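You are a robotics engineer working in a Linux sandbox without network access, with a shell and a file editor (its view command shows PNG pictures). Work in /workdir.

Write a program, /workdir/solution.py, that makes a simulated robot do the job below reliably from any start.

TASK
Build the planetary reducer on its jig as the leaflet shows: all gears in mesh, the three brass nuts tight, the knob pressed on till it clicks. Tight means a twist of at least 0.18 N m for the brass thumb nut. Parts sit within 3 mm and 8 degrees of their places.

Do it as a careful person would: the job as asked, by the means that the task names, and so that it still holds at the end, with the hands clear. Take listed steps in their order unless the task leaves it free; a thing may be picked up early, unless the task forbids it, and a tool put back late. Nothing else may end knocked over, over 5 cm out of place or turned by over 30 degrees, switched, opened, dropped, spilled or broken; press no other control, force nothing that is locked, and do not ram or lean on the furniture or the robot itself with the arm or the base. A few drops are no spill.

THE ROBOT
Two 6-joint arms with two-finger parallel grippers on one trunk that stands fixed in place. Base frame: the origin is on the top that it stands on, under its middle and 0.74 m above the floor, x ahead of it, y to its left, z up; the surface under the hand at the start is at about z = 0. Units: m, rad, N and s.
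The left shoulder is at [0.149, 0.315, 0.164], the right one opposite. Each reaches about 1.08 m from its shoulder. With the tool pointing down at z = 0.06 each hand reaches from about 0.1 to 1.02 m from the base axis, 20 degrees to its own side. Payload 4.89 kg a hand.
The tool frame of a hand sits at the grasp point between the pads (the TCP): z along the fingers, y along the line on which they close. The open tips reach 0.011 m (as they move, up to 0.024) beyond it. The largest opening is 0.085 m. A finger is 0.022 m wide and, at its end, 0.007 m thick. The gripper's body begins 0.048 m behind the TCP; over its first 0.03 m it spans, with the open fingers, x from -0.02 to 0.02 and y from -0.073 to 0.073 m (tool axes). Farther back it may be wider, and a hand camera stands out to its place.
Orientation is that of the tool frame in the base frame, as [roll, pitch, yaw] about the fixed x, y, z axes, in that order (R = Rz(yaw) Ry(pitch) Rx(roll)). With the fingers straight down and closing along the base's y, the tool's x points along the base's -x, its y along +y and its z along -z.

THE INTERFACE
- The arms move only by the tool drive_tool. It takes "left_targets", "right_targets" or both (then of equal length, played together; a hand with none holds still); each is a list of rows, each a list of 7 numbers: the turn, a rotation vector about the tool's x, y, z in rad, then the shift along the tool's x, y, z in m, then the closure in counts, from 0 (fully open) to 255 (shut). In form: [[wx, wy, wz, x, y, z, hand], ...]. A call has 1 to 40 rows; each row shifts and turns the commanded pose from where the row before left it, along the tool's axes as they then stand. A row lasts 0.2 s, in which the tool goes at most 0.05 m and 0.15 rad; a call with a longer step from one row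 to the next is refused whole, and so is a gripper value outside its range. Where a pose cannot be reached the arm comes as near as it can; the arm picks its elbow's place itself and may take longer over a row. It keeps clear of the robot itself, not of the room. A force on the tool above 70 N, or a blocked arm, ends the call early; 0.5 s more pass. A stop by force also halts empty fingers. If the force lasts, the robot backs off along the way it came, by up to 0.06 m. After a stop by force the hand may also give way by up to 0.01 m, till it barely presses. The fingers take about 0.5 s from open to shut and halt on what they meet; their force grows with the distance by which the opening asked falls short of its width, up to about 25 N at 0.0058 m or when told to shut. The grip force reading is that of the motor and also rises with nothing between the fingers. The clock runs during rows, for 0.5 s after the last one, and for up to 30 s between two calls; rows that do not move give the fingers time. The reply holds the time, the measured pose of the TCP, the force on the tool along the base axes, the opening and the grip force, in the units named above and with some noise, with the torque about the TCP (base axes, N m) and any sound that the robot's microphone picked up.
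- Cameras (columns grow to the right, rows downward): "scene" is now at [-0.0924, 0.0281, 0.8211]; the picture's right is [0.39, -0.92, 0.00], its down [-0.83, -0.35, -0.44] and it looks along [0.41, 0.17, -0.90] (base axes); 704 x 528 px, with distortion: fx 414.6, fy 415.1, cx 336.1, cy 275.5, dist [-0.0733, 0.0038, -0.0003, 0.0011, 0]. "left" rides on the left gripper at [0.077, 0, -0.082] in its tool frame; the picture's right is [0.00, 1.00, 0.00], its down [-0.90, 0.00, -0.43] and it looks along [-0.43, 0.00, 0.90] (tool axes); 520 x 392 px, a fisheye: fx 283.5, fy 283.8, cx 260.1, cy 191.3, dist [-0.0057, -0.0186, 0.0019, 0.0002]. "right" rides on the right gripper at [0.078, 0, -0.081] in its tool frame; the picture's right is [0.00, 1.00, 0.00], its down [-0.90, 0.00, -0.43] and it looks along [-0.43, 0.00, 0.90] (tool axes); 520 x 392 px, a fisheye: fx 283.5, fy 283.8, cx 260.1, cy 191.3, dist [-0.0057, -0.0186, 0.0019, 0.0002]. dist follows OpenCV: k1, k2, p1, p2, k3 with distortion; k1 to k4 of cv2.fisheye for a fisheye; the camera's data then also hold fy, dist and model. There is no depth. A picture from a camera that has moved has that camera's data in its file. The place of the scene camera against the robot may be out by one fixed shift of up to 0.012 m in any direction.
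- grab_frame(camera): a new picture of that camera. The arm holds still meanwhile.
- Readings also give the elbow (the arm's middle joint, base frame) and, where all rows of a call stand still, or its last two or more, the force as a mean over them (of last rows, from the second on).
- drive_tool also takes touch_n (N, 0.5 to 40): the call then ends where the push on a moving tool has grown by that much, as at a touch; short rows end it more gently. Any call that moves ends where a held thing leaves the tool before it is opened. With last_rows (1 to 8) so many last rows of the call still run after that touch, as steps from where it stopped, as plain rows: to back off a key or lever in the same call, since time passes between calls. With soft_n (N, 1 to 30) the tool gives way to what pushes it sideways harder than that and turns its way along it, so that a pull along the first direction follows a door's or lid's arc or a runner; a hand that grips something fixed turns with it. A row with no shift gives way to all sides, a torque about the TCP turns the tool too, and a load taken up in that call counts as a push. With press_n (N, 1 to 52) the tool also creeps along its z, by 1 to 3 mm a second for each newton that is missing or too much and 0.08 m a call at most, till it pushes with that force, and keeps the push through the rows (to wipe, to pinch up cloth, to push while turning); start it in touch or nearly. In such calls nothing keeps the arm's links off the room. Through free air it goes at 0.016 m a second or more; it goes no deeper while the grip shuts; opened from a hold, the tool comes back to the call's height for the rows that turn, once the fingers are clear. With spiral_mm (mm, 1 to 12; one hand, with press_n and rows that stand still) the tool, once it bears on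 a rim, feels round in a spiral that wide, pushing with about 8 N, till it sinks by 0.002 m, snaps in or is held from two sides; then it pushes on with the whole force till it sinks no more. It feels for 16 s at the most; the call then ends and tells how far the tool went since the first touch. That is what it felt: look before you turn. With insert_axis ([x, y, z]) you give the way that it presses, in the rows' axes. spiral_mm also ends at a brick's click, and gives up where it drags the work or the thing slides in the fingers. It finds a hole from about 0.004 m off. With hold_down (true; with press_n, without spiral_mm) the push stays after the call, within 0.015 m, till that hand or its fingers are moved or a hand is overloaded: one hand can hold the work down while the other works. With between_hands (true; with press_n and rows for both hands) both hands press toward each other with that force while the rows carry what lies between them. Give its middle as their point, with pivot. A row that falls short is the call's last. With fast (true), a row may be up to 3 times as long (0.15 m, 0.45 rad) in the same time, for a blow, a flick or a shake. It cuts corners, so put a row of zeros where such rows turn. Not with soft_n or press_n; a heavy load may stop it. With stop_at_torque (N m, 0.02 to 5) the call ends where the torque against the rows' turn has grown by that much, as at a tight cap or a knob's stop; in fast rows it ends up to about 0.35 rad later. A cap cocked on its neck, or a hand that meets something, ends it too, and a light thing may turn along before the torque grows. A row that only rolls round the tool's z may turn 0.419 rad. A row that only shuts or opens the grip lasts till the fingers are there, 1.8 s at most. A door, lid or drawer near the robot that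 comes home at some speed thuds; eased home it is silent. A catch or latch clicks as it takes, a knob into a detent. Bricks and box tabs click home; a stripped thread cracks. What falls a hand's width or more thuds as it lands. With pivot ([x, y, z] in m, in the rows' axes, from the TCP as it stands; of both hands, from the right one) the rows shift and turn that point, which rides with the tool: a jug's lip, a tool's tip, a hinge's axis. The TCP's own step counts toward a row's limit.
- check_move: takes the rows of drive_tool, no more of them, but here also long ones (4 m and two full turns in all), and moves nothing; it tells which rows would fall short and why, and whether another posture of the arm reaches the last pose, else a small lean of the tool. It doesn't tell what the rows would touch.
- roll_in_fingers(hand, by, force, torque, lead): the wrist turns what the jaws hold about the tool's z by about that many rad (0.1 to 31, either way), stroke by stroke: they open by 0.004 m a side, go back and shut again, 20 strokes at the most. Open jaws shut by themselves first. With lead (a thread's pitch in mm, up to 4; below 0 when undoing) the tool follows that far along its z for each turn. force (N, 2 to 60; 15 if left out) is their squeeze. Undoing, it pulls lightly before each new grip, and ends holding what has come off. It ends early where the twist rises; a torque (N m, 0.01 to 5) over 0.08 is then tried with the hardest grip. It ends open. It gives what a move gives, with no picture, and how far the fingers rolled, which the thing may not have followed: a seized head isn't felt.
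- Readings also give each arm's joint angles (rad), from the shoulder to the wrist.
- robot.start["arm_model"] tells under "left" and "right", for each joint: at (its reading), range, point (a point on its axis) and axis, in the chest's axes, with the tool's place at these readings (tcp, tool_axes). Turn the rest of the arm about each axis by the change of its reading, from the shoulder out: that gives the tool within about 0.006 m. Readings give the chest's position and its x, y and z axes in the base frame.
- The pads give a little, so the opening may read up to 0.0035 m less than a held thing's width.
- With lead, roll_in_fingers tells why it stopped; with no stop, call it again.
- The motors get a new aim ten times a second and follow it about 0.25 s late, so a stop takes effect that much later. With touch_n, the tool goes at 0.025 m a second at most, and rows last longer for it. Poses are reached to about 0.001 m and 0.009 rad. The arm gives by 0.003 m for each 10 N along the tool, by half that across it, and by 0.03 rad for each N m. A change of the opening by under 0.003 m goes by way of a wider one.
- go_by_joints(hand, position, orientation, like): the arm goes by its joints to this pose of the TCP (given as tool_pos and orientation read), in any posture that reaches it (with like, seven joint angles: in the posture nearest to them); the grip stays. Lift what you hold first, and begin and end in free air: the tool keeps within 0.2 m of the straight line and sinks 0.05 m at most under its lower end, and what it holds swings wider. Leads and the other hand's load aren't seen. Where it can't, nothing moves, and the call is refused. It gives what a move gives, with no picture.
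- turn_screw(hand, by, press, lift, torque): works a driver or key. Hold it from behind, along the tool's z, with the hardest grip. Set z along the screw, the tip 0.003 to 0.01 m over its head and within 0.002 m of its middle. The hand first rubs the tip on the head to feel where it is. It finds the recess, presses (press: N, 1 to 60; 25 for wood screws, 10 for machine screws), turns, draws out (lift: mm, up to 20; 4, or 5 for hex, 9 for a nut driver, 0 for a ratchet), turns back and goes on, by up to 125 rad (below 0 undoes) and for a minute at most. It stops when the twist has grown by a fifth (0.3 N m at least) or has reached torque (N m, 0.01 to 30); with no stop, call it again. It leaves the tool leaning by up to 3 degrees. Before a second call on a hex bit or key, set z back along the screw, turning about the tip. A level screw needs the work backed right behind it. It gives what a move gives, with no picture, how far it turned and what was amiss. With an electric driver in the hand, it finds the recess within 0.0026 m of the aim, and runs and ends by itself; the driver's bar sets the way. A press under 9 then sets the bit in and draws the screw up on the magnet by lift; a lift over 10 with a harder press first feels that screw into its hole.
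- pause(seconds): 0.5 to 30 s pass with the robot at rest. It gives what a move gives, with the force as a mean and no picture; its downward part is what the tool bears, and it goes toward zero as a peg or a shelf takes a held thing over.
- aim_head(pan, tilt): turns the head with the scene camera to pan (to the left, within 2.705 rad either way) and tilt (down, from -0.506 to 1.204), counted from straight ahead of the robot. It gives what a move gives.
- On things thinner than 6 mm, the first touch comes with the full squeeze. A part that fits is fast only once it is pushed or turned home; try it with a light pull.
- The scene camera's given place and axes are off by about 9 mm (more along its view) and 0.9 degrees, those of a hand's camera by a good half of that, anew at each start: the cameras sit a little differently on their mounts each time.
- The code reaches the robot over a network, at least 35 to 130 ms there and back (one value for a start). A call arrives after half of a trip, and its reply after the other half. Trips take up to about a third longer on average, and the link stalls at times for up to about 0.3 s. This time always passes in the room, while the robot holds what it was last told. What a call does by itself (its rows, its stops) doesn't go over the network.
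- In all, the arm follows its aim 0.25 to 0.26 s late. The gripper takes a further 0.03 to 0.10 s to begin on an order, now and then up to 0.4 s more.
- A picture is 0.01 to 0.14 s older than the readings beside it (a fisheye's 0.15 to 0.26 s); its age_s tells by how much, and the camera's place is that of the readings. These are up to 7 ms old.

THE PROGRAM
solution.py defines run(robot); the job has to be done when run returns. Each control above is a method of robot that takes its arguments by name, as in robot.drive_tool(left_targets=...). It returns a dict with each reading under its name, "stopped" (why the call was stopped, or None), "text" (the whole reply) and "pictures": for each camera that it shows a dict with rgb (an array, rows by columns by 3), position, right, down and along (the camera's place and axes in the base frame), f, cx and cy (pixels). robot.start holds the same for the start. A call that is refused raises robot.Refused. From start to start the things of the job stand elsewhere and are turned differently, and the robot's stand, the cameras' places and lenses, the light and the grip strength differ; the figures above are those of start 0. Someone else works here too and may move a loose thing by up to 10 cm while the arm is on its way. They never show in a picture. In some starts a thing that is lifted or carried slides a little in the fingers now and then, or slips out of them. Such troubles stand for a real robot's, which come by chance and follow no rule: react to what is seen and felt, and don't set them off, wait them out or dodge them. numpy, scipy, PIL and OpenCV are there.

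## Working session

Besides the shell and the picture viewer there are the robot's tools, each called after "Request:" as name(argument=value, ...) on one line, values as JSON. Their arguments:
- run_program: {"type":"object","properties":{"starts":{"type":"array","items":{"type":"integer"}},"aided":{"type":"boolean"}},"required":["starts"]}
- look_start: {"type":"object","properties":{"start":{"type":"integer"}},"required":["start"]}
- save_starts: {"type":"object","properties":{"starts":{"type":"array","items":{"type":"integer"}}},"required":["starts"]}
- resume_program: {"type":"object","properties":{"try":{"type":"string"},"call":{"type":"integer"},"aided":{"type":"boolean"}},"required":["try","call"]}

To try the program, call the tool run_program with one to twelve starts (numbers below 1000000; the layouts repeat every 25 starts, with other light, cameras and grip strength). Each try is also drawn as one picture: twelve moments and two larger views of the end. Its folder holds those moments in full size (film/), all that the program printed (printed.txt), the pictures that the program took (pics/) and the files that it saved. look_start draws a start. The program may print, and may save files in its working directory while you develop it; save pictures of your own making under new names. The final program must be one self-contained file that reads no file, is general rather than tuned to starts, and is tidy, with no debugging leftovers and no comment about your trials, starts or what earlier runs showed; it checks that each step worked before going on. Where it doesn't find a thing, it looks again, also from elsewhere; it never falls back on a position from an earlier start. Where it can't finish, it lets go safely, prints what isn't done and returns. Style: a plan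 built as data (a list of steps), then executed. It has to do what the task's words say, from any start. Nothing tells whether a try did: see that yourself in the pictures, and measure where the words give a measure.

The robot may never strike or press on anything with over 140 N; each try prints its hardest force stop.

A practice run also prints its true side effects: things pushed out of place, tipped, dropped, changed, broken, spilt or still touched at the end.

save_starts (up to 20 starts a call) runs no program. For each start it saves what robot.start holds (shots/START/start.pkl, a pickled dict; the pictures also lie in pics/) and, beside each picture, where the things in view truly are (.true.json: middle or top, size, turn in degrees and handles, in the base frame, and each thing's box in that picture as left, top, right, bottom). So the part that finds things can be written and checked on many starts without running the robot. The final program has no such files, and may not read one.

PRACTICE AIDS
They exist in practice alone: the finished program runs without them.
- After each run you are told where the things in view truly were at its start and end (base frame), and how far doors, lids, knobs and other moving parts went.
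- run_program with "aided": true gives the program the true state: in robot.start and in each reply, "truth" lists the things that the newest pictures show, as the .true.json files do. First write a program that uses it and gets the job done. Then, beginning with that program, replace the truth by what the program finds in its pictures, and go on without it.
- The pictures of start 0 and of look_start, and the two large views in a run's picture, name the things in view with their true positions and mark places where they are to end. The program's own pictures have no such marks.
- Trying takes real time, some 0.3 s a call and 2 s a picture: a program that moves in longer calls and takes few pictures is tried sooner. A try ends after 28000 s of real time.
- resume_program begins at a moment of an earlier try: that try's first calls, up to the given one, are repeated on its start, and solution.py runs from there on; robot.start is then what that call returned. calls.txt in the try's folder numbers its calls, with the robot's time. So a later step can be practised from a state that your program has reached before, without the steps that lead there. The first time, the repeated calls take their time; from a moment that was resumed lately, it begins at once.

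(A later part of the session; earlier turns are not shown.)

Request:
run_program(starts=[0,1,2,3,4,5,6,7,8,9,10,11])

```text
start 0: the program crashed; ended at 0 s after 2 calls; force stops 0; side effects: none; picture: runs/007_start0/film.png
truly, at the start (base frame, m): bearing housing middle [0.434, 0.38, 0.009], turned -76.0 degrees; ball bearing middle [0.188, 0.396, 0.007], turned 28.0 degrees; output carrier middle [0.298, 0.29, 0.019], turned -25.0 degrees; middle carrier middle [0.163, -0.136, 0.015], turned -59.0 degrees; sun gear middle [0.282, 0.078, 0.017], turned -20.0 degrees; reducer cover middle [0.518, -0.158, 0.004], turned 139.0 degrees; ring gear middle [0.446, 0.564, 0.01], turned 44.0 degrees; planet gear middle [0.333, -0.105, 0.006], turned 145.0 degrees; planet gear middle [0.103, 0.082, 0.006], turned -35.0 degrees; planet gear middle [0.147, 0.211, 0.006], turned 115.0 degrees; ring gear middle [0.206, 0.562, 0.01], turned -107.0 degrees; planet gear middle [0.199, 0.33, 0.006], turned 167.0 degrees; planet gear middle [0.402, 0.246, 0.006], turned 135.0 degrees; planet gear middle [0.395, 0.049, 0.006], turned -8.0 degrees; input knob middle [0.134, 0.142, 0.009], turned 52.0 degrees; brass thumb nut middle [0.431, 0.115, 0.008], turned 163.0 degrees
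truly, at the end (base frame, m): bearing housing middle [0.434, 0.38, 0.009], turned -76.0 degrees; ball bearing middle [0.188, 0.396, 0.007], turned 28.0 degrees; output carrier middle [0.298, 0.29, 0.019], turned -25.0 degrees; middle carrier middle [0.163, -0.136, 0.015], turned -59.0 degrees; sun gear middle [0.282, 0.078, 0.017], turned -20.0 degrees; reducer cover middle [0.518, -0.158, 0.004], turned 139.0 degrees; ring gear middle [0.446, 0.564, 0.01], turned 44.0 degrees; planet gear middle [0.333, -0.105, 0.006], turned 145.0 degrees; planet gear middle [0.103, 0.082, 0.006], turned -35.0 degrees; planet gear middle [0.147, 0.211, 0.006], turned 115.0 degrees; ring gear middle [0.206, 0.562, 0.01], turned -107.0 degrees; planet gear middle [0.199, 0.33, 0.006], turned 167.0 degrees; planet gear middle [0.402, 0.246, 0.006], turned 135.0 degrees; planet gear middle [0.395, 0.049, 0.006], turned -8.0 degrees; input knob middle [0.134, 0.142, 0.009], turned 52.0 degrees; brass thumb nut middle [0.431, 0.115, 0.008], turned 163.0 degrees
Traceback (most recent call last):
  File "solution.py", line 782, in run
    L.park()
    ~~~~~~^^
  File "solution.py", line 749, in park
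    self.travel(self.chain.poses(q)[0])
    ~~~~~~~~~~~^^^^^^^^^^^^^^^^^^^^^^^^
  File "solution.py", line 725, in travel
    raise Blocked(f"the {self.name} arm has no clear way to {np.round(goal.p, 3)}")
<run_path>.Blocked: the left arm has no clear way to [0.315 0.382 0.673]

start 1: the program crashed; ended at 0 s after 2 calls; force stops 0; side effects: none; picture: runs/007_start1/film.png
truly, at the start (base frame, m): bearing housing middle [0.424, 0.307, 0.009], turned -81.0 degrees; ball bearing middle [0.389, 0.161, 0.007], turned -144.0 degrees; output carrier middle [0.206, 0.241, 0.019], turned -43.0 degrees; middle carrier middle [0.438, 0.084, 0.015], turned -178.0 degrees; sun gear middle [0.292, -0.086, 0.017], turned 36.0 degrees; reducer cover middle [0.509, -0.142, 0.004], turned 160.0 degrees; ring gear middle [0.444, 0.536, 0.01], turned 179.0 degrees; planet gear middle [0.307, 0.017, 0.006], turned -82.0 degrees; planet gear middle [0.278, 0.093, 0.006], turned -170.0 degrees; planet gear middle [0.101, -0.119, 0.006], turned -68.0 degrees; ring gear middle [0.253, 0.564, 0.01], turned -22.0 degrees; planet gear middle [0.127, 0.08, 0.006], turned 169.0 degrees; planet gear middle [0.328, 0.095, 0.006], turned 41.0 degrees; planet gear middle [0.199, 0.014, 0.006], turned 127.0 degrees; input knob middle [0.191, 0.103, 0.009], turned -40.0 degrees; brass thumb nut middle [0.331, 0.275, 0.008], turned -139.0 degrees
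truly, at the end (base frame, m): bearing housing middle [0.424, 0.307, 0.009], turned -81.0 degrees; ball bearing middle [0.389, 0.161, 0.007], turned -144.0 degrees; output carrier middle [0.206, 0.241, 0.019], turned -43.0 degrees; middle carrier middle [0.438, 0.084, 0.015], turned -178.0 degrees; sun gear middle [0.292, -0.086, 0.017], turned 36.0 degrees; reducer cover middle [0.509, -0.142, 0.004], turned 160.0 degrees; ring gear middle [0.444, 0.536, 0.01], turned 179.0 degrees; planet gear middle [0.307, 0.017, 0.006], turned -82.0 degrees; planet gear middle [0.278, 0.093, 0.006], turned -170.0 degrees; planet gear middle [0.101, -0.119, 0.006], turned -68.0 degrees; ring gear middle [0.253, 0.564, 0.01], turned -22.0 degrees; planet gear middle [0.127, 0.08, 0.006], turned 169.0 degrees; planet gear middle [0.328, 0.095, 0.006], turned 41.0 degrees; planet gear middle [0.199, 0.014, 0.006], turned 127.0 degrees; input knob middle [0.191, 0.103, 0.009], turned -40.0 degrees; brass thumb nut middle [0.331, 0.275, 0.008], turned -139.0 degrees
Traceback (most recent call last):
  File "solution.py", line 782, in run
    L.park()
    ~~~~~~^^
  File "solution.py", line 749, in park
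    self.travel(self.chain.poses(q)[0])
    ~~~~~~~~~~~^^^^^^^^^^^^^^^^^^^^^^^^
  File "solution.py", line 725, in travel
    raise Blocked(f"the {self.name} arm has no clear way to {np.round(goal.p, 3)}")
<run_path>.Blocked: the left arm has no clear way to [0.315 0.382 0.673]

start 2: the program crashed; ended at 0 s after 2 calls; force stops 0; side effects: none; picture: runs/007_start2/film.png
truly, at the start (base frame, m): bearing housing middle [0.434, 0.154, 0.009], turned -99.0 degrees; ball bearing middle [0.31, -0.096, 0.007], turned -154.0 degrees; output carrier middle [0.156, 0.307, 0.019], turned 70.0 degrees; middle carrier middle [0.174, 0.057, 0.015], turned -33.0 degrees; sun gear middle [0.262, -0.029, 0.017], turned -62.0 degrees; reducer cover middle [0.508, -0.255, 0.004], turned 109.0 degrees; ring gear middle [0.472, 0.458, 0.01], turned -36.0 degrees; planet gear middle [0.154, 0.156, 0.006], turned 135.0 degrees; planet gear middle [0.326, -0.256, 0.006], turned -141.0 degrees; planet gear middle [0.119, -0.16, 0.006], turned -11.0 degrees; ring gear middle [0.202, 0.443, 0.01], turned 40.0 degrees; planet gear middle [0.437, 0.039, 0.006], turned -138.0 degrees; planet gear middle [0.203, -0.148, 0.006], turned -63.0 degrees; planet gear middle [0.155, -0.035, 0.006], turned 36.0 degrees; input knob middle [0.071, -0.06, 0.009], turned 91.0 degrees; brass thumb nut middle [0.39, -0.086, 0.008], turned 22.0 degrees
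truly, at the end (base frame, m): bearing housing middle [0.434, 0.154, 0.009], turned -99.0 degrees; ball bearing middle [0.31, -0.096, 0.007], turned -154.0 degrees; output carrier middle [0.156, 0.307, 0.019], turned 70.0 degrees; middle carrier middle [0.174, 0.057, 0.015], turned -33.0 degrees; sun gear middle [0.262, -0.029, 0.017], turned -62.0 degrees; reducer cover middle [0.508, -0.255, 0.004], turned 109.0 degrees; ring gear middle [0.472, 0.458, 0.01], turned -36.0 degrees; planet gear middle [0.154, 0.156, 0.006], turned 135.0 degrees; planet gear middle [0.326, -0.256, 0.006], turned -141.0 degrees; planet gear middle [0.119, -0.16, 0.006], turned -11.0 degrees; ring gear middle [0.202, 0.443, 0.01], turned 40.0 degrees; planet gear middle [0.437, 0.039, 0.006], turned -138.0 degrees; planet gear middle [0.203, -0.148, 0.006], turned -63.0 degrees; planet gear middle [0.155, -0.035, 0.006], turned 36.0 degrees; input knob middle [0.071, -0.06, 0.009], turned 91.0 degrees; brass thumb nut middle [0.39, -0.086, 0.008], turned 22.0 degrees
Traceback (most recent call last):
  File "solution.py", line 782, in run
    L.park()
    ~~~~~~^^
  File "solution.py", line 749, in park
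    self.travel(self.chain.poses(q)[0])
    ~~~~~~~~~~~^^^^^^^^^^^^^^^^^^^^^^^^
  File "solution.py", line 725, in travel
    raise Blocked(f"the {self.name} arm has no clear way to {np.round(goal.p, 3)}")
<run_path>.Blocked: the left arm has no clear way to [0.315 0.382 0.673]

start 3: the program crashed; ended at 0 s after 2 calls; force stops 0; side effects: none; picture: runs/007_start3/film.png
truly, at the start (base frame, m): bearing housing middle [0.422, 0.492, 0.009], turned -86.0 degrees; ball bearing middle [0.157, 0.21, 0.007], turned -35.0 degrees; output carrier middle [0.297, 0.701, 0.019], turned -171.0 degrees; middle carrier middle [0.026, 0.204, 0.015], turned 121.0 degrees; sun gear middle [0.313, 0.412, 0.017], turned 31.0 degrees; reducer cover middle [0.517, -0.017, 0.004], turned 73.0 degrees; ring gear middle [0.462, 0.663, 0.01], turned -159.0 degrees; planet gear middle [0.188, 0.039, 0.006], turned -145.0 degrees; planet gear middle [0.182, 0.409, 0.006], turned 125.0 degrees; planet gear middle [0.369, 0.038, 0.006], turned -17.0 degrees; ring gear middle [0.162, 0.57, 0.01], turned 111.0 degrees; planet gear middle [0.358, 0.233, 0.006], turned -172.0 degrees; planet gear middle [0.428, 0.273, 0.006], turned -137.0 degrees; planet gear middle [0.467, 0.16, 0.006], turned -44.0 degrees; input knob middle [0.267, 0.229, 0.009], turned 13.0 degrees; brass thumb nut middle [0.438, 0.353, 0.008], turned 43.0 degrees
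truly, at the end (base frame, m): bearing housing middle [0.422, 0.492, 0.009], turned -86.0 degrees; ball bearing middle [0.157, 0.21, 0.007], turned -35.0 degrees; output carrier middle [0.297, 0.701, 0.019], turned -171.0 degrees; middle carrier middle [0.026, 0.204, 0.015], turned 121.0 degrees; sun gear middle [0.313, 0.412, 0.017], turned 31.0 degrees; reducer cover middle [0.517, -0.017, 0.004], turned 73.0 degrees; ring gear middle [0.462, 0.663, 0.01], turned -159.0 degrees; planet gear middle [0.188, 0.039, 0.006], turned -145.0 degrees; planet gear middle [0.182, 0.409, 0.006], turned 125.0 degrees; planet gear middle [0.369, 0.038, 0.006], turned -17.0 degrees; ring gear middle [0.162, 0.57, 0.01], turned 111.0 degrees; planet gear middle [0.358, 0.233, 0.006], turned -172.0 degrees; planet gear middle [0.428, 0.273, 0.006], turned -137.0 degrees; planet gear middle [0.467, 0.16, 0.006], turned -44.0 degrees; input knob middle [0.267, 0.229, 0.009], turned 13.0 degrees; brass thumb nut middle [0.438, 0.353, 0.008], turned 43.0 degrees
Traceback (most recent call last):
  File "solution.py", line 782, in run
    L.park()
    ~~~~~~^^
  File "solution.py", line 749, in park
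    self.travel(self.chain.poses(q)[0])
    ~~~~~~~~~~~^^^^^^^^^^^^^^^^^^^^^^^^
  File "solution.py", line 725, in travel
    raise Blocked(f"the {self.name} arm has no clear way to {np.round(goal.p, 3)}")
<run_path>.Blocked: the left arm has no clear way to [0.315 0.382 0.673]

start 4: the program crashed; ended at 0 s after 2 calls; force stops 0; side effects: none; picture: runs/007_start4/film.png
truly, at the start (base frame, m): bearing housing middle [0.42, 0.343, 0.009], turned -88.0 degrees; ball bearing middle [0.201, 0.177, 0.007], turned 90.0 degrees; output carrier middle [0.275, 0.263, 0.019], turned 132.0 degrees; middle carrier middle [0.33, 0.066, 0.015], turned 54.0 degrees; sun gear middle [0.237, -0.19, 0.017], turned 86.0 degrees; reducer cover middle [0.461, -0.154, 0.004], turned -3.0 degrees; ring gear middle [0.457, 0.521, 0.01], turned -64.0 degrees; planet gear middle [0.441, 0.058, 0.006], turned -50.0 degrees; planet gear middle [0.434, 0.196, 0.006], turned 109.0 degrees; planet gear middle [0.104, -0.015, 0.006], turned 1.0 degrees; ring gear middle [0.257, 0.581, 0.01], turned 166.0 degrees; planet gear middle [0.173, -0.012, 0.006], turned -112.0 degrees; planet gear middle [0.334, -0.044, 0.006], turned 83.0 degrees; planet gear middle [0.223, -0.048, 0.006], turned 74.0 degrees; input knob middle [0.363, -0.144, 0.009], turned -97.0 degrees; brass thumb nut middle [0.129, 0.139, 0.008], turned 24.0 degrees
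truly, at the end (base frame, m): bearing housing middle [0.42, 0.343, 0.009], turned -88.0 degrees; ball bearing middle [0.201, 0.177, 0.007], turned 90.0 degrees; output carrier middle [0.275, 0.263, 0.019], turned 132.0 degrees; middle carrier middle [0.33, 0.066, 0.015], turned 54.0 degrees; sun gear middle [0.237, -0.19, 0.017], turned 86.0 degrees; reducer cover middle [0.461, -0.154, 0.004], turned -3.0 degrees; ring gear middle [0.457, 0.521, 0.01], turned -64.0 degrees; planet gear middle [0.441, 0.058, 0.006], turned -50.0 degrees; planet gear middle [0.434, 0.196, 0.006], turned 109.0 degrees; planet gear middle [0.104, -0.015, 0.006], turned 1.0 degrees; ring gear middle [0.257, 0.581, 0.01], turned 166.0 degrees; planet gear middle [0.173, -0.012, 0.006], turned -112.0 degrees; planet gear middle [0.334, -0.044, 0.006], turned 83.0 degrees; planet gear middle [0.223, -0.048, 0.006], turned 74.0 degrees; input knob middle [0.363, -0.144, 0.009], turned -97.0 degrees; brass thumb nut middle [0.129, 0.139, 0.008], turned 24.0 degrees
Traceback (most recent call last):
  File "solution.py", line 782, in run
    L.park()
    ~~~~~~^^
  File "solution.py", line 749, in park
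    self.travel(self.chain.poses(q)[0])
    ~~~~~~~~~~~^^^^^^^^^^^^^^^^^^^^^^^^
  File "solution.py", line 725, in travel
    raise Blocked(f"the {self.name} arm has no clear way to {np.round(goal.p, 3)}")
<run_path>.Blocked: the left arm has no clear way to [0.315 0.382 0.673]

start 5: the program crashed; ended at 0 s after 2 calls; force stops 0; side effects: none; picture: runs/007_start5/film.png
truly, at the start (base frame, m): bearing housing middle [0.412, 0.452, 0.009], turned 65.0 degrees; ball bearing middle [0.17, 0.478, 0.007], turned 87.0 degrees; output carrier middle [0.189, 0.541, 0.019], turned -179.0 degrees; middle carrier middle [0.16, 0.205, 0.015], turned 69.0 degrees; sun gear middle [0.405, 0.271, 0.017], turned -35.0 degrees; reducer cover middle [0.188, 0.005, 0.004], turned 112.0 degrees; ring gear middle [0.392, 0.749, 0.01], turned -33.0 degrees; planet gear middle [0.246, 0.109, 0.006], turned 92.0 degrees; planet gear middle [0.37, -0.006, 0.006], turned 85.0 degrees; planet gear middle [0.44, 0.069, 0.006], turned -129.0 degrees; ring gear middle [0.071, 0.688, 0.01], turned 5.0 degrees; planet gear middle [0.22, 0.281, 0.006], turned -11.0 degrees; planet gear middle [0.21, 0.398, 0.006], turned -11.0 degrees; planet gear middle [0.332, 0.165, 0.006], turned 12.0 degrees; input knob middle [0.334, 0.276, 0.009], turned 116.0 degrees; brass thumb nut middle [0.089, 0.301, 0.008], turned 162.0 degrees
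truly, at the end (base frame, m): bearing housing middle [0.412, 0.452, 0.009], turned 65.0 degrees; ball bearing middle [0.17, 0.478, 0.007], turned 87.0 degrees; output carrier middle [0.189, 0.541, 0.019], turned -179.0 degrees; middle carrier middle [0.16, 0.205, 0.015], turned 69.0 degrees; sun gear middle [0.405, 0.271, 0.017], turned -35.0 degrees; reducer cover middle [0.188, 0.005, 0.004], turned 112.0 degrees; ring gear middle [0.392, 0.749, 0.01], turned -33.0 degrees; planet gear middle [0.246, 0.109, 0.006], turned 92.0 degrees; planet gear middle [0.37, -0.006, 0.006], turned 85.0 degrees; planet gear middle [0.44, 0.069, 0.006], turned -129.0 degrees; ring gear middle [0.071, 0.688, 0.01], turned 5.0 degrees; planet gear middle [0.22, 0.281, 0.006], turned -11.0 degrees; planet gear middle [0.21, 0.398, 0.006], turned -11.0 degrees; planet gear middle [0.332, 0.165, 0.006], turned 12.0 degrees; input knob middle [0.334, 0.276, 0.009], turned 116.0 degrees; brass thumb nut middle [0.089, 0.301, 0.008], turned 162.0 degrees
Traceback (most recent call last):
  File "solution.py", line 782, in run
    L.park()
    ~~~~~~^^
  File "solution.py", line 749, in park
    self.travel(self.chain.poses(q)[0])
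    ~~~~~~~~~~~^^^^^^^^^^^^^^^^^^^^^^^^
  File "solution.py", line 725, in travel
    raise Blocked(f"the {self.name} arm has no clear way to {np.round(goal.p, 3)}")
<run_path>.Blocked: the left arm has no clear way to [0.315 0.382 0.673]

start 6: the program crashed; ended at 0 s after 2 calls; force stops 0; side effects: none; picture: runs/007_start6/film.png
truly, at the start (base frame, m): bearing housing middle [0.391, 0.449, 0.009], turned -88.0 degrees; ball bearing middle [0.306, 0.181, 0.007], turned -169.0 degrees; output carrier middle [0.342, 0.673, 0.019], turned 16.0 degrees; middle carrier middle [0.396, 0.213, 0.015], turned -54.0 degrees; sun gear middle [0.283, -0.021, 0.017], turned -93.0 degrees; reducer cover middle [0.453, -0.01, 0.004], turned -98.0 degrees; ring gear middle [0.468, 0.596, 0.01], turned -69.0 degrees; planet gear middle [0.285, 0.052, 0.006], turned 138.0 degrees; planet gear middle [0.27, -0.088, 0.006], turned 125.0 degrees; planet gear middle [0.181, 0.23, 0.006], turned -129.0 degrees; ring gear middle [0.072, 0.581, 0.01], turned 29.0 degrees; planet gear middle [0.188, 0.38, 0.006], turned 156.0 degrees; planet gear middle [0.131, 0.278, 0.006], turned -172.0 degrees; planet gear middle [0.235, 0.186, 0.006], turned -11.0 degrees; input knob middle [0.344, 0.096, 0.009], turned -8.0 degrees; brass thumb nut middle [0.197, 0.289, 0.008], turned 159.0 degrees
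truly, at the end (base frame, m): bearing housing middle [0.391, 0.449, 0.009], turned -88.0 degrees; ball bearing middle [0.306, 0.181, 0.007], turned -169.0 degrees; output carrier middle [0.342, 0.673, 0.019], turned 16.0 degrees; middle carrier middle [0.396, 0.213, 0.015], turned -54.0 degrees; sun gear middle [0.283, -0.021, 0.017], turned -93.0 degrees; reducer cover middle [0.453, -0.01, 0.004], turned -98.0 degrees; ring gear middle [0.468, 0.596, 0.01], turned -69.0 degrees; planet gear middle [0.285, 0.052, 0.006], turned 138.0 degrees; planet gear middle [0.27, -0.088, 0.006], turned 125.0 degrees; planet gear middle [0.181, 0.23, 0.006], turned -129.0 degrees; ring gear middle [0.072, 0.581, 0.01], turned 29.0 degrees; planet gear middle [0.188, 0.38, 0.006], turned 156.0 degrees; planet gear middle [0.131, 0.278, 0.006], turned -172.0 degrees; planet gear middle [0.235, 0.186, 0.006], turned -11.0 degrees; input knob middle [0.344, 0.096, 0.009], turned -8.0 degrees; brass thumb nut middle [0.197, 0.289, 0.008], turned 159.0 degrees
Traceback (most recent call last):
  File "solution.py", line 782, in run
    L.park()
    ~~~~~~^^
  File "solution.py", line 749, in park
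    self.travel(self.chain.poses(q)[0])
    ~~~~~~~~~~~^^^^^^^^^^^^^^^^^^^^^^^^
  File "solution.py", line 725, in travel
    raise Blocked(f"the {self.name} arm has no clear way to {np.round(goal.p, 3)}")
<run_path>.Blocked: the left arm has no clear way to [0.315 0.382 0.673]

start 7: the program crashed; ended at 0 s after 2 calls; force stops 0; side effects: none; picture: runs/007_start7/film.png
truly, at the start (base frame, m): bearing housing middle [0.419, 0.248, 0.009], turned 155.0 degrees; ball bearing middle [0.188, 0.145, 0.007], turned -128.0 degrees; output carrier middle [0.109, 0.036, 0.019], turned 161.0 degrees; middle carrier middle [0.358, -0.304, 0.015], turned -1.0 degrees; sun gear middle [0.435, 0.088, 0.017], turned -108.0 degrees; reducer cover middle [0.422, -0.183, 0.004], turned 135.0 degrees; ring gear middle [0.533, 0.439, 0.01], turned -83.0 degrees; planet gear middle [0.388, 0.007, 0.006], turned -36.0 degrees; planet gear middle [0.313, -0.17, 0.006], turned -161.0 degrees; planet gear middle [0.457, 0.008, 0.006], turned 124.0 degrees; ring gear middle [0.282, 0.417, 0.01], turned -108.0 degrees; planet gear middle [0.255, -0.168, 0.006], turned 66.0 degrees; planet gear middle [0.428, -0.293, 0.006], turned 10.0 degrees; planet gear middle [0.246, -0.271, 0.006], turned -4.0 degrees; input knob middle [0.182, -0.062, 0.009], turned -138.0 degrees; brass thumb nut middle [0.297, 0.177, 0.008], turned -95.0 degrees
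truly, at the end (base frame, m): bearing housing middle [0.419, 0.248, 0.009], turned 155.0 degrees; ball bearing middle [0.188, 0.145, 0.007], turned -128.0 degrees; output carrier middle [0.109, 0.036, 0.019], turned 161.0 degrees; middle carrier middle [0.358, -0.304, 0.015], turned -1.0 degrees; sun gear middle [0.435, 0.088, 0.017], turned -108.0 degrees; reducer cover middle [0.422, -0.183, 0.004], turned 135.0 degrees; ring gear middle [0.533, 0.439, 0.01], turned -83.0 degrees; planet gear middle [0.388, 0.007, 0.006], turned -36.0 degrees; planet gear middle [0.313, -0.17, 0.006], turned -161.0 degrees; planet gear middle [0.457, 0.008, 0.006], turned 124.0 degrees; ring gear middle [0.282, 0.417, 0.01], turned -108.0 degrees; planet gear middle [0.255, -0.168, 0.006], turned 66.0 degrees; planet gear middle [0.428, -0.293, 0.006], turned 10.0 degrees; planet gear middle [0.246, -0.271, 0.006], turned -4.0 degrees; input knob middle [0.182, -0.062, 0.009], turned -138.0 degrees; brass thumb nut middle [0.297, 0.177, 0.008], turned -95.0 degrees
Traceback (most recent call last):
  File "solution.py", line 782, in run
    L.park()
    ~~~~~~^^
  File "solution.py", line 749, in park
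    self.travel(self.chain.poses(q)[0])
    ~~~~~~~~~~~^^^^^^^^^^^^^^^^^^^^^^^^
  File "solution.py", line 725, in travel
    raise Blocked(f"the {self.name} arm has no clear way to {np.round(goal.p, 3)}")
<run_path>.Blocked: the left arm has no clear way to [0.315 0.382 0.673]

start 8: the program crashed; ended at 0 s after 2 calls; force stops 0; side effects: none; picture: runs/007_start8/film.png
truly, at the start (base frame, m): bearing housing middle [0.41, 0.377, 0.009], turned -93.0 degrees; ball bearing middle [0.405, 0.527, 0.007], turned -57.0 degrees; output carrier middle [0.132, 0.288, 0.019], turned -47.0 degrees; middle carrier middle [0.443, 0.116, 0.015], turned 52.0 degrees; sun gear middle [0.13, 0.049, 0.017], turned 43.0 degrees; reducer cover middle [0.445, -0.03, 0.004], turned -95.0 degrees; ring gear middle [0.471, 0.657, 0.01], turned 127.0 degrees; planet gear middle [0.242, 0.167, 0.006], turned -159.0 degrees; planet gear middle [0.235, 0.111, 0.006], turned 6.0 degrees; planet gear middle [0.422, -0.126, 0.006], turned -172.0 degrees; ring gear middle [0.16, 0.726, 0.01], turned 62.0 degrees; planet gear middle [0.21, -0.097, 0.006], turned -152.0 degrees; planet gear middle [0.224, 0.064, 0.006], turned -113.0 degrees; planet gear middle [0.125, 0.19, 0.006], turned -134.0 degrees; input knob middle [0.299, -0.005, 0.009], turned 34.0 degrees; brass thumb nut middle [0.132, 0.506, 0.008], turned 63.0 degrees
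truly, at the end (base frame, m): bearing housing middle [0.41, 0.377, 0.009], turned -93.0 degrees; ball bearing middle [0.405, 0.527, 0.007], turned -57.0 degrees; output carrier middle [0.132, 0.288, 0.019], turned -47.0 degrees; middle carrier middle [0.443, 0.116, 0.015], turned 52.0 degrees; sun gear middle [0.13, 0.049, 0.017], turned 43.0 degrees; reducer cover middle [0.445, -0.03, 0.004], turned -95.0 degrees; ring gear middle [0.471, 0.657, 0.01], turned 127.0 degrees; planet gear middle [0.242, 0.167, 0.006], turned -159.0 degrees; planet gear middle [0.235, 0.111, 0.006], turned 6.0 degrees; planet gear middle [0.422, -0.126, 0.006], turned -172.0 degrees; ring gear middle [0.16, 0.726, 0.01], turned 62.0 degrees; planet gear middle [0.21, -0.097, 0.006], turned -152.0 degrees; planet gear middle [0.224, 0.064, 0.006], turned -113.0 degrees; planet gear middle [0.125, 0.19, 0.006], turned -134.0 degrees; input knob middle [0.299, -0.005, 0.009], turned 34.0 degrees; brass thumb nut middle [0.132, 0.506, 0.008], turned 63.0 degrees
Traceback (most recent call last):
  File "solution.py", line 782, in run
    L.park()
    ~~~~~~^^
  File "solution.py", line 749, in park
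    self.travel(self.chain.poses(q)[0])
    ~~~~~~~~~~~^^^^^^^^^^^^^^^^^^^^^^^^
  File "solution.py", line 725, in travel
    raise Blocked(f"the {self.name} arm has no clear way to {np.round(goal.p, 3)}")
<run_path>.Blocked: the left arm has no clear way to [0.315 0.382 0.673]

start 9: the program crashed; ended at 0 s after 2 calls; force stops 0; side effects: none; picture: runs/007_start9/film.png
truly, at the start (base frame, m): bearing housing middle [0.432, 0.376, 0.009], turned -88.0 degrees; ball bearing middle [0.253, 0.014, 0.007], turned -46.0 degrees; output carrier middle [0.243, 0.365, 0.018], turned 75.0 degrees; middle carrier middle [0.334, 0.037, 0.015], turned -156.0 degrees; sun gear middle [0.263, 0.069, 0.017], turned -15.0 degrees; reducer cover middle [0.551, -0.135, 0.004], turned 135.0 degrees; ring gear middle [0.49, 0.571, 0.01], turned -29.0 degrees; planet gear middle [0.198, 0.188, 0.006], turned 17.0 degrees; planet gear middle [0.187, -0.011, 0.006], turned 77.0 degrees; planet gear middle [0.079, 0.022, 0.006], turned 90.0 degrees; ring gear middle [0.225, 0.505, 0.01], turned 49.0 degrees; planet gear middle [0.254, -0.206, 0.006], turned 1.0 degrees; planet gear middle [0.337, -0.085, 0.006], turned -138.0 degrees; planet gear middle [0.405, 0.027, 0.006], turned 14.0 degrees; input knob middle [0.224, 0.273, 0.009], turned 175.0 degrees; brass thumb nut middle [0.414, 0.156, 0.008], turned -9.0 degrees
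truly, at the end (base frame, m): bearing housing middle [0.432, 0.376, 0.009], turned -88.0 degrees; ball bearing middle [0.253, 0.014, 0.007], turned -46.0 degrees; output carrier middle [0.243, 0.365, 0.018], turned 75.0 degrees; middle carrier middle [0.334, 0.037, 0.015], turned -156.0 degrees; sun gear middle [0.263, 0.069, 0.017], turned -15.0 degrees; reducer cover middle [0.551, -0.135, 0.004], turned 135.0 degrees; ring gear middle [0.49, 0.571, 0.01], turned -29.0 degrees; planet gear middle [0.198, 0.188, 0.006], turned 17.0 degrees; planet gear middle [0.187, -0.011, 0.006], turned 77.0 degrees; planet gear middle [0.079, 0.022, 0.006], turned 90.0 degrees; ring gear middle [0.225, 0.505, 0.01], turned 49.0 degrees; planet gear middle [0.254, -0.206, 0.006], turned 1.0 degrees; planet gear middle [0.337, -0.085, 0.006], turned -138.0 degrees; planet gear middle [0.405, 0.027, 0.006], turned 14.0 degrees; input knob middle [0.224, 0.273, 0.009], turned 175.0 degrees; brass thumb nut middle [0.414, 0.156, 0.008], turned -9.0 degrees
Traceback (most recent call last):
  File "solution.py", line 782, in run
    L.park()
    ~~~~~~^^
  File "solution.py", line 749, in park
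    self.travel(self.chain.poses(q)[0])
    ~~~~~~~~~~~^^^^^^^^^^^^^^^^^^^^^^^^
  File "solution.py", line 725, in travel
    raise Blocked(f"the {self.name} arm has no clear way to {np.round(goal.p, 3)}")
<run_path>.Blocked: the left arm has no clear way to [0.315 0.382 0.673]

start 10: the program crashed; ended at 0 s after 2 calls; force stops 0; side effects: none; picture: runs/007_start10/film.png
truly, at the start (base frame, m): bearing housing middle [0.423, 0.466, 0.009], turned -119.0 degrees; ball bearing middle [0.312, 0.153, 0.007], turned -169.0 degrees; output carrier middle [0.172, 0.513, 0.018], turned -102.0 degrees; middle carrier middle [0.307, 0.013, 0.015], turned 150.0 degrees; sun gear middle [0.182, 0.162, 0.017], turned 169.0 degrees; reducer cover middle [0.232, -0.12, 0.004], turned 1.0 degrees; ring gear middle [0.473, 0.608, 0.01], turned 180.0 degrees; planet gear middle [0.438, 0.01, 0.006], turned 7.0 degrees; planet gear middle [0.2, 0.291, 0.006], turned 80.0 degrees; planet gear middle [0.414, 0.15, 0.006], turned -70.0 degrees; ring gear middle [0.168, 0.681, 0.01], turned 165.0 degrees; planet gear middle [0.173, 0.241, 0.006], turned 56.0 degrees; planet gear middle [0.396, 0.2, 0.006], turned -153.0 degrees; planet gear middle [0.248, 0.181, 0.006], turned 2.0 degrees; input knob middle [0.391, 0.349, 0.009], turned -44.0 degrees; brass thumb nut middle [0.441, 0.283, 0.008], turned 167.0 degrees
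truly, at the end (base frame, m): bearing housing middle [0.423, 0.466, 0.009], turned -119.0 degrees; ball bearing middle [0.312, 0.153, 0.007], turned -169.0 degrees; output carrier middle [0.172, 0.513, 0.018], turned -102.0 degrees; middle carrier middle [0.307, 0.013, 0.015], turned 150.0 degrees; sun gear middle [0.182, 0.162, 0.017], turned 169.0 degrees; reducer cover middle [0.232, -0.12, 0.004], turned 1.0 degrees; ring gear middle [0.473, 0.608, 0.01], turned 180.0 degrees; planet gear middle [0.438, 0.01, 0.006], turned 7.0 degrees; planet gear middle [0.2, 0.291, 0.006], turned 80.0 degrees; planet gear middle [0.414, 0.15, 0.006], turned -70.0 degrees; ring gear middle [0.168, 0.681, 0.01], turned 165.0 degrees; planet gear middle [0.173, 0.241, 0.006], turned 56.0 degrees; planet gear middle [0.396, 0.2, 0.006], turned -153.0 degrees; planet gear middle [0.248, 0.181, 0.006], turned 2.0 degrees; input knob middle [0.391, 0.349, 0.009], turned -44.0 degrees; brass thumb nut middle [0.441, 0.283, 0.008], turned 167.0 degrees
Traceback (most recent call last):
  File "solution.py", line 782, in run
    L.park()
    ~~~~~~^^
  File "solution.py", line 749, in park
    self.travel(self.chain.poses(q)[0])
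    ~~~~~~~~~~~^^^^^^^^^^^^^^^^^^^^^^^^
  File "solution.py", line 725, in travel
    raise Blocked(f"the {self.name} arm has no clear way to {np.round(goal.p, 3)}")
<run_path>.Blocked: the left arm has no clear way to [0.315 0.382 0.673]

start 11: the program crashed; ended at 0 s after 2 calls; force stops 0; side effects: none; picture: runs/007_start11/film.png
truly, at the start (base frame, m): bearing housing middle [0.397, 0.448, 0.009], turned -90.0 degrees; ball bearing middle [0.406, 0.289, 0.007], turned -113.0 degrees; output carrier middle [0.221, 0.365, 0.019], turned -12.0 degrees; middle carrier middle [0.154, 0.159, 0.015], turned 148.0 degrees; sun gear middle [0.557, 0.004, 0.017], turned -122.0 degrees; reducer cover middle [0.375, -0.016, 0.004], turned 122.0 degrees; ring gear middle [0.539, 0.59, 0.01], turned 15.0 degrees; planet gear middle [0.247, 0.152, 0.006], turned -78.0 degrees; planet gear middle [0.436, 0.199, 0.006], turned 130.0 degrees; planet gear middle [0.122, -0.004, 0.006], turned -69.0 degrees; ring gear middle [0.127, 0.568, 0.01], turned 43.0 degrees; planet gear middle [0.462, 0.331, 0.006], turned 5.0 degrees; planet gear middle [0.381, -0.121, 0.006], turned -7.0 degrees; planet gear middle [0.321, 0.141, 0.006], turned -19.0 degrees; input knob middle [0.415, 0.356, 0.009], turned -8.0 degrees; brass thumb nut middle [0.134, 0.303, 0.008], turned -65.0 degrees
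truly, at the end (base frame, m): bearing housing middle [0.397, 0.448, 0.009], turned -90.0 degrees; ball bearing middle [0.406, 0.289, 0.007], turned -113.0 degrees; output carrier middle [0.221, 0.365, 0.019], turned -12.0 degrees; middle carrier middle [0.154, 0.159, 0.015], turned 148.0 degrees; sun gear middle [0.557, 0.004, 0.017], turned -122.0 degrees; reducer cover middle [0.375, -0.016, 0.004], turned 122.0 degrees; ring gear middle [0.539, 0.59, 0.01], turned 15.0 degrees; planet gear middle [0.247, 0.152, 0.006], turned -78.0 degrees; planet gear middle [0.436, 0.199, 0.006], turned 130.0 degrees; planet gear middle [0.122, -0.004, 0.006], turned -69.0 degrees; ring gear middle [0.127, 0.568, 0.01], turned 43.0 degrees; planet gear middle [0.462, 0.331, 0.006], turned 5.0 degrees; planet gear middle [0.381, -0.121, 0.006], turned -7.0 degrees; planet gear middle [0.321, 0.141, 0.006], turned -19.0 degrees; input knob middle [0.415, 0.356, 0.009], turned -8.0 degrees; brass thumb nut middle [0.134, 0.303, 0.008], turned -65.0 degrees
Traceback (most recent call last):
  File "solution.py", line 782, in run
    L.park()
    ~~~~~~^^
  File "solution.py", line 749, in park
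    self.travel(self.chain.poses(q)[0])
    ~~~~~~~~~~~^^^^^^^^^^^^^^^^^^^^^^^^
  File "solution.py", line 725, in travel
    raise Blocked(f"the {self.name} arm has no clear way to {np.round(goal.p, 3)}")
<run_path>.Blocked: the left arm has no clear way to [0.315 0.382 0.673]
```

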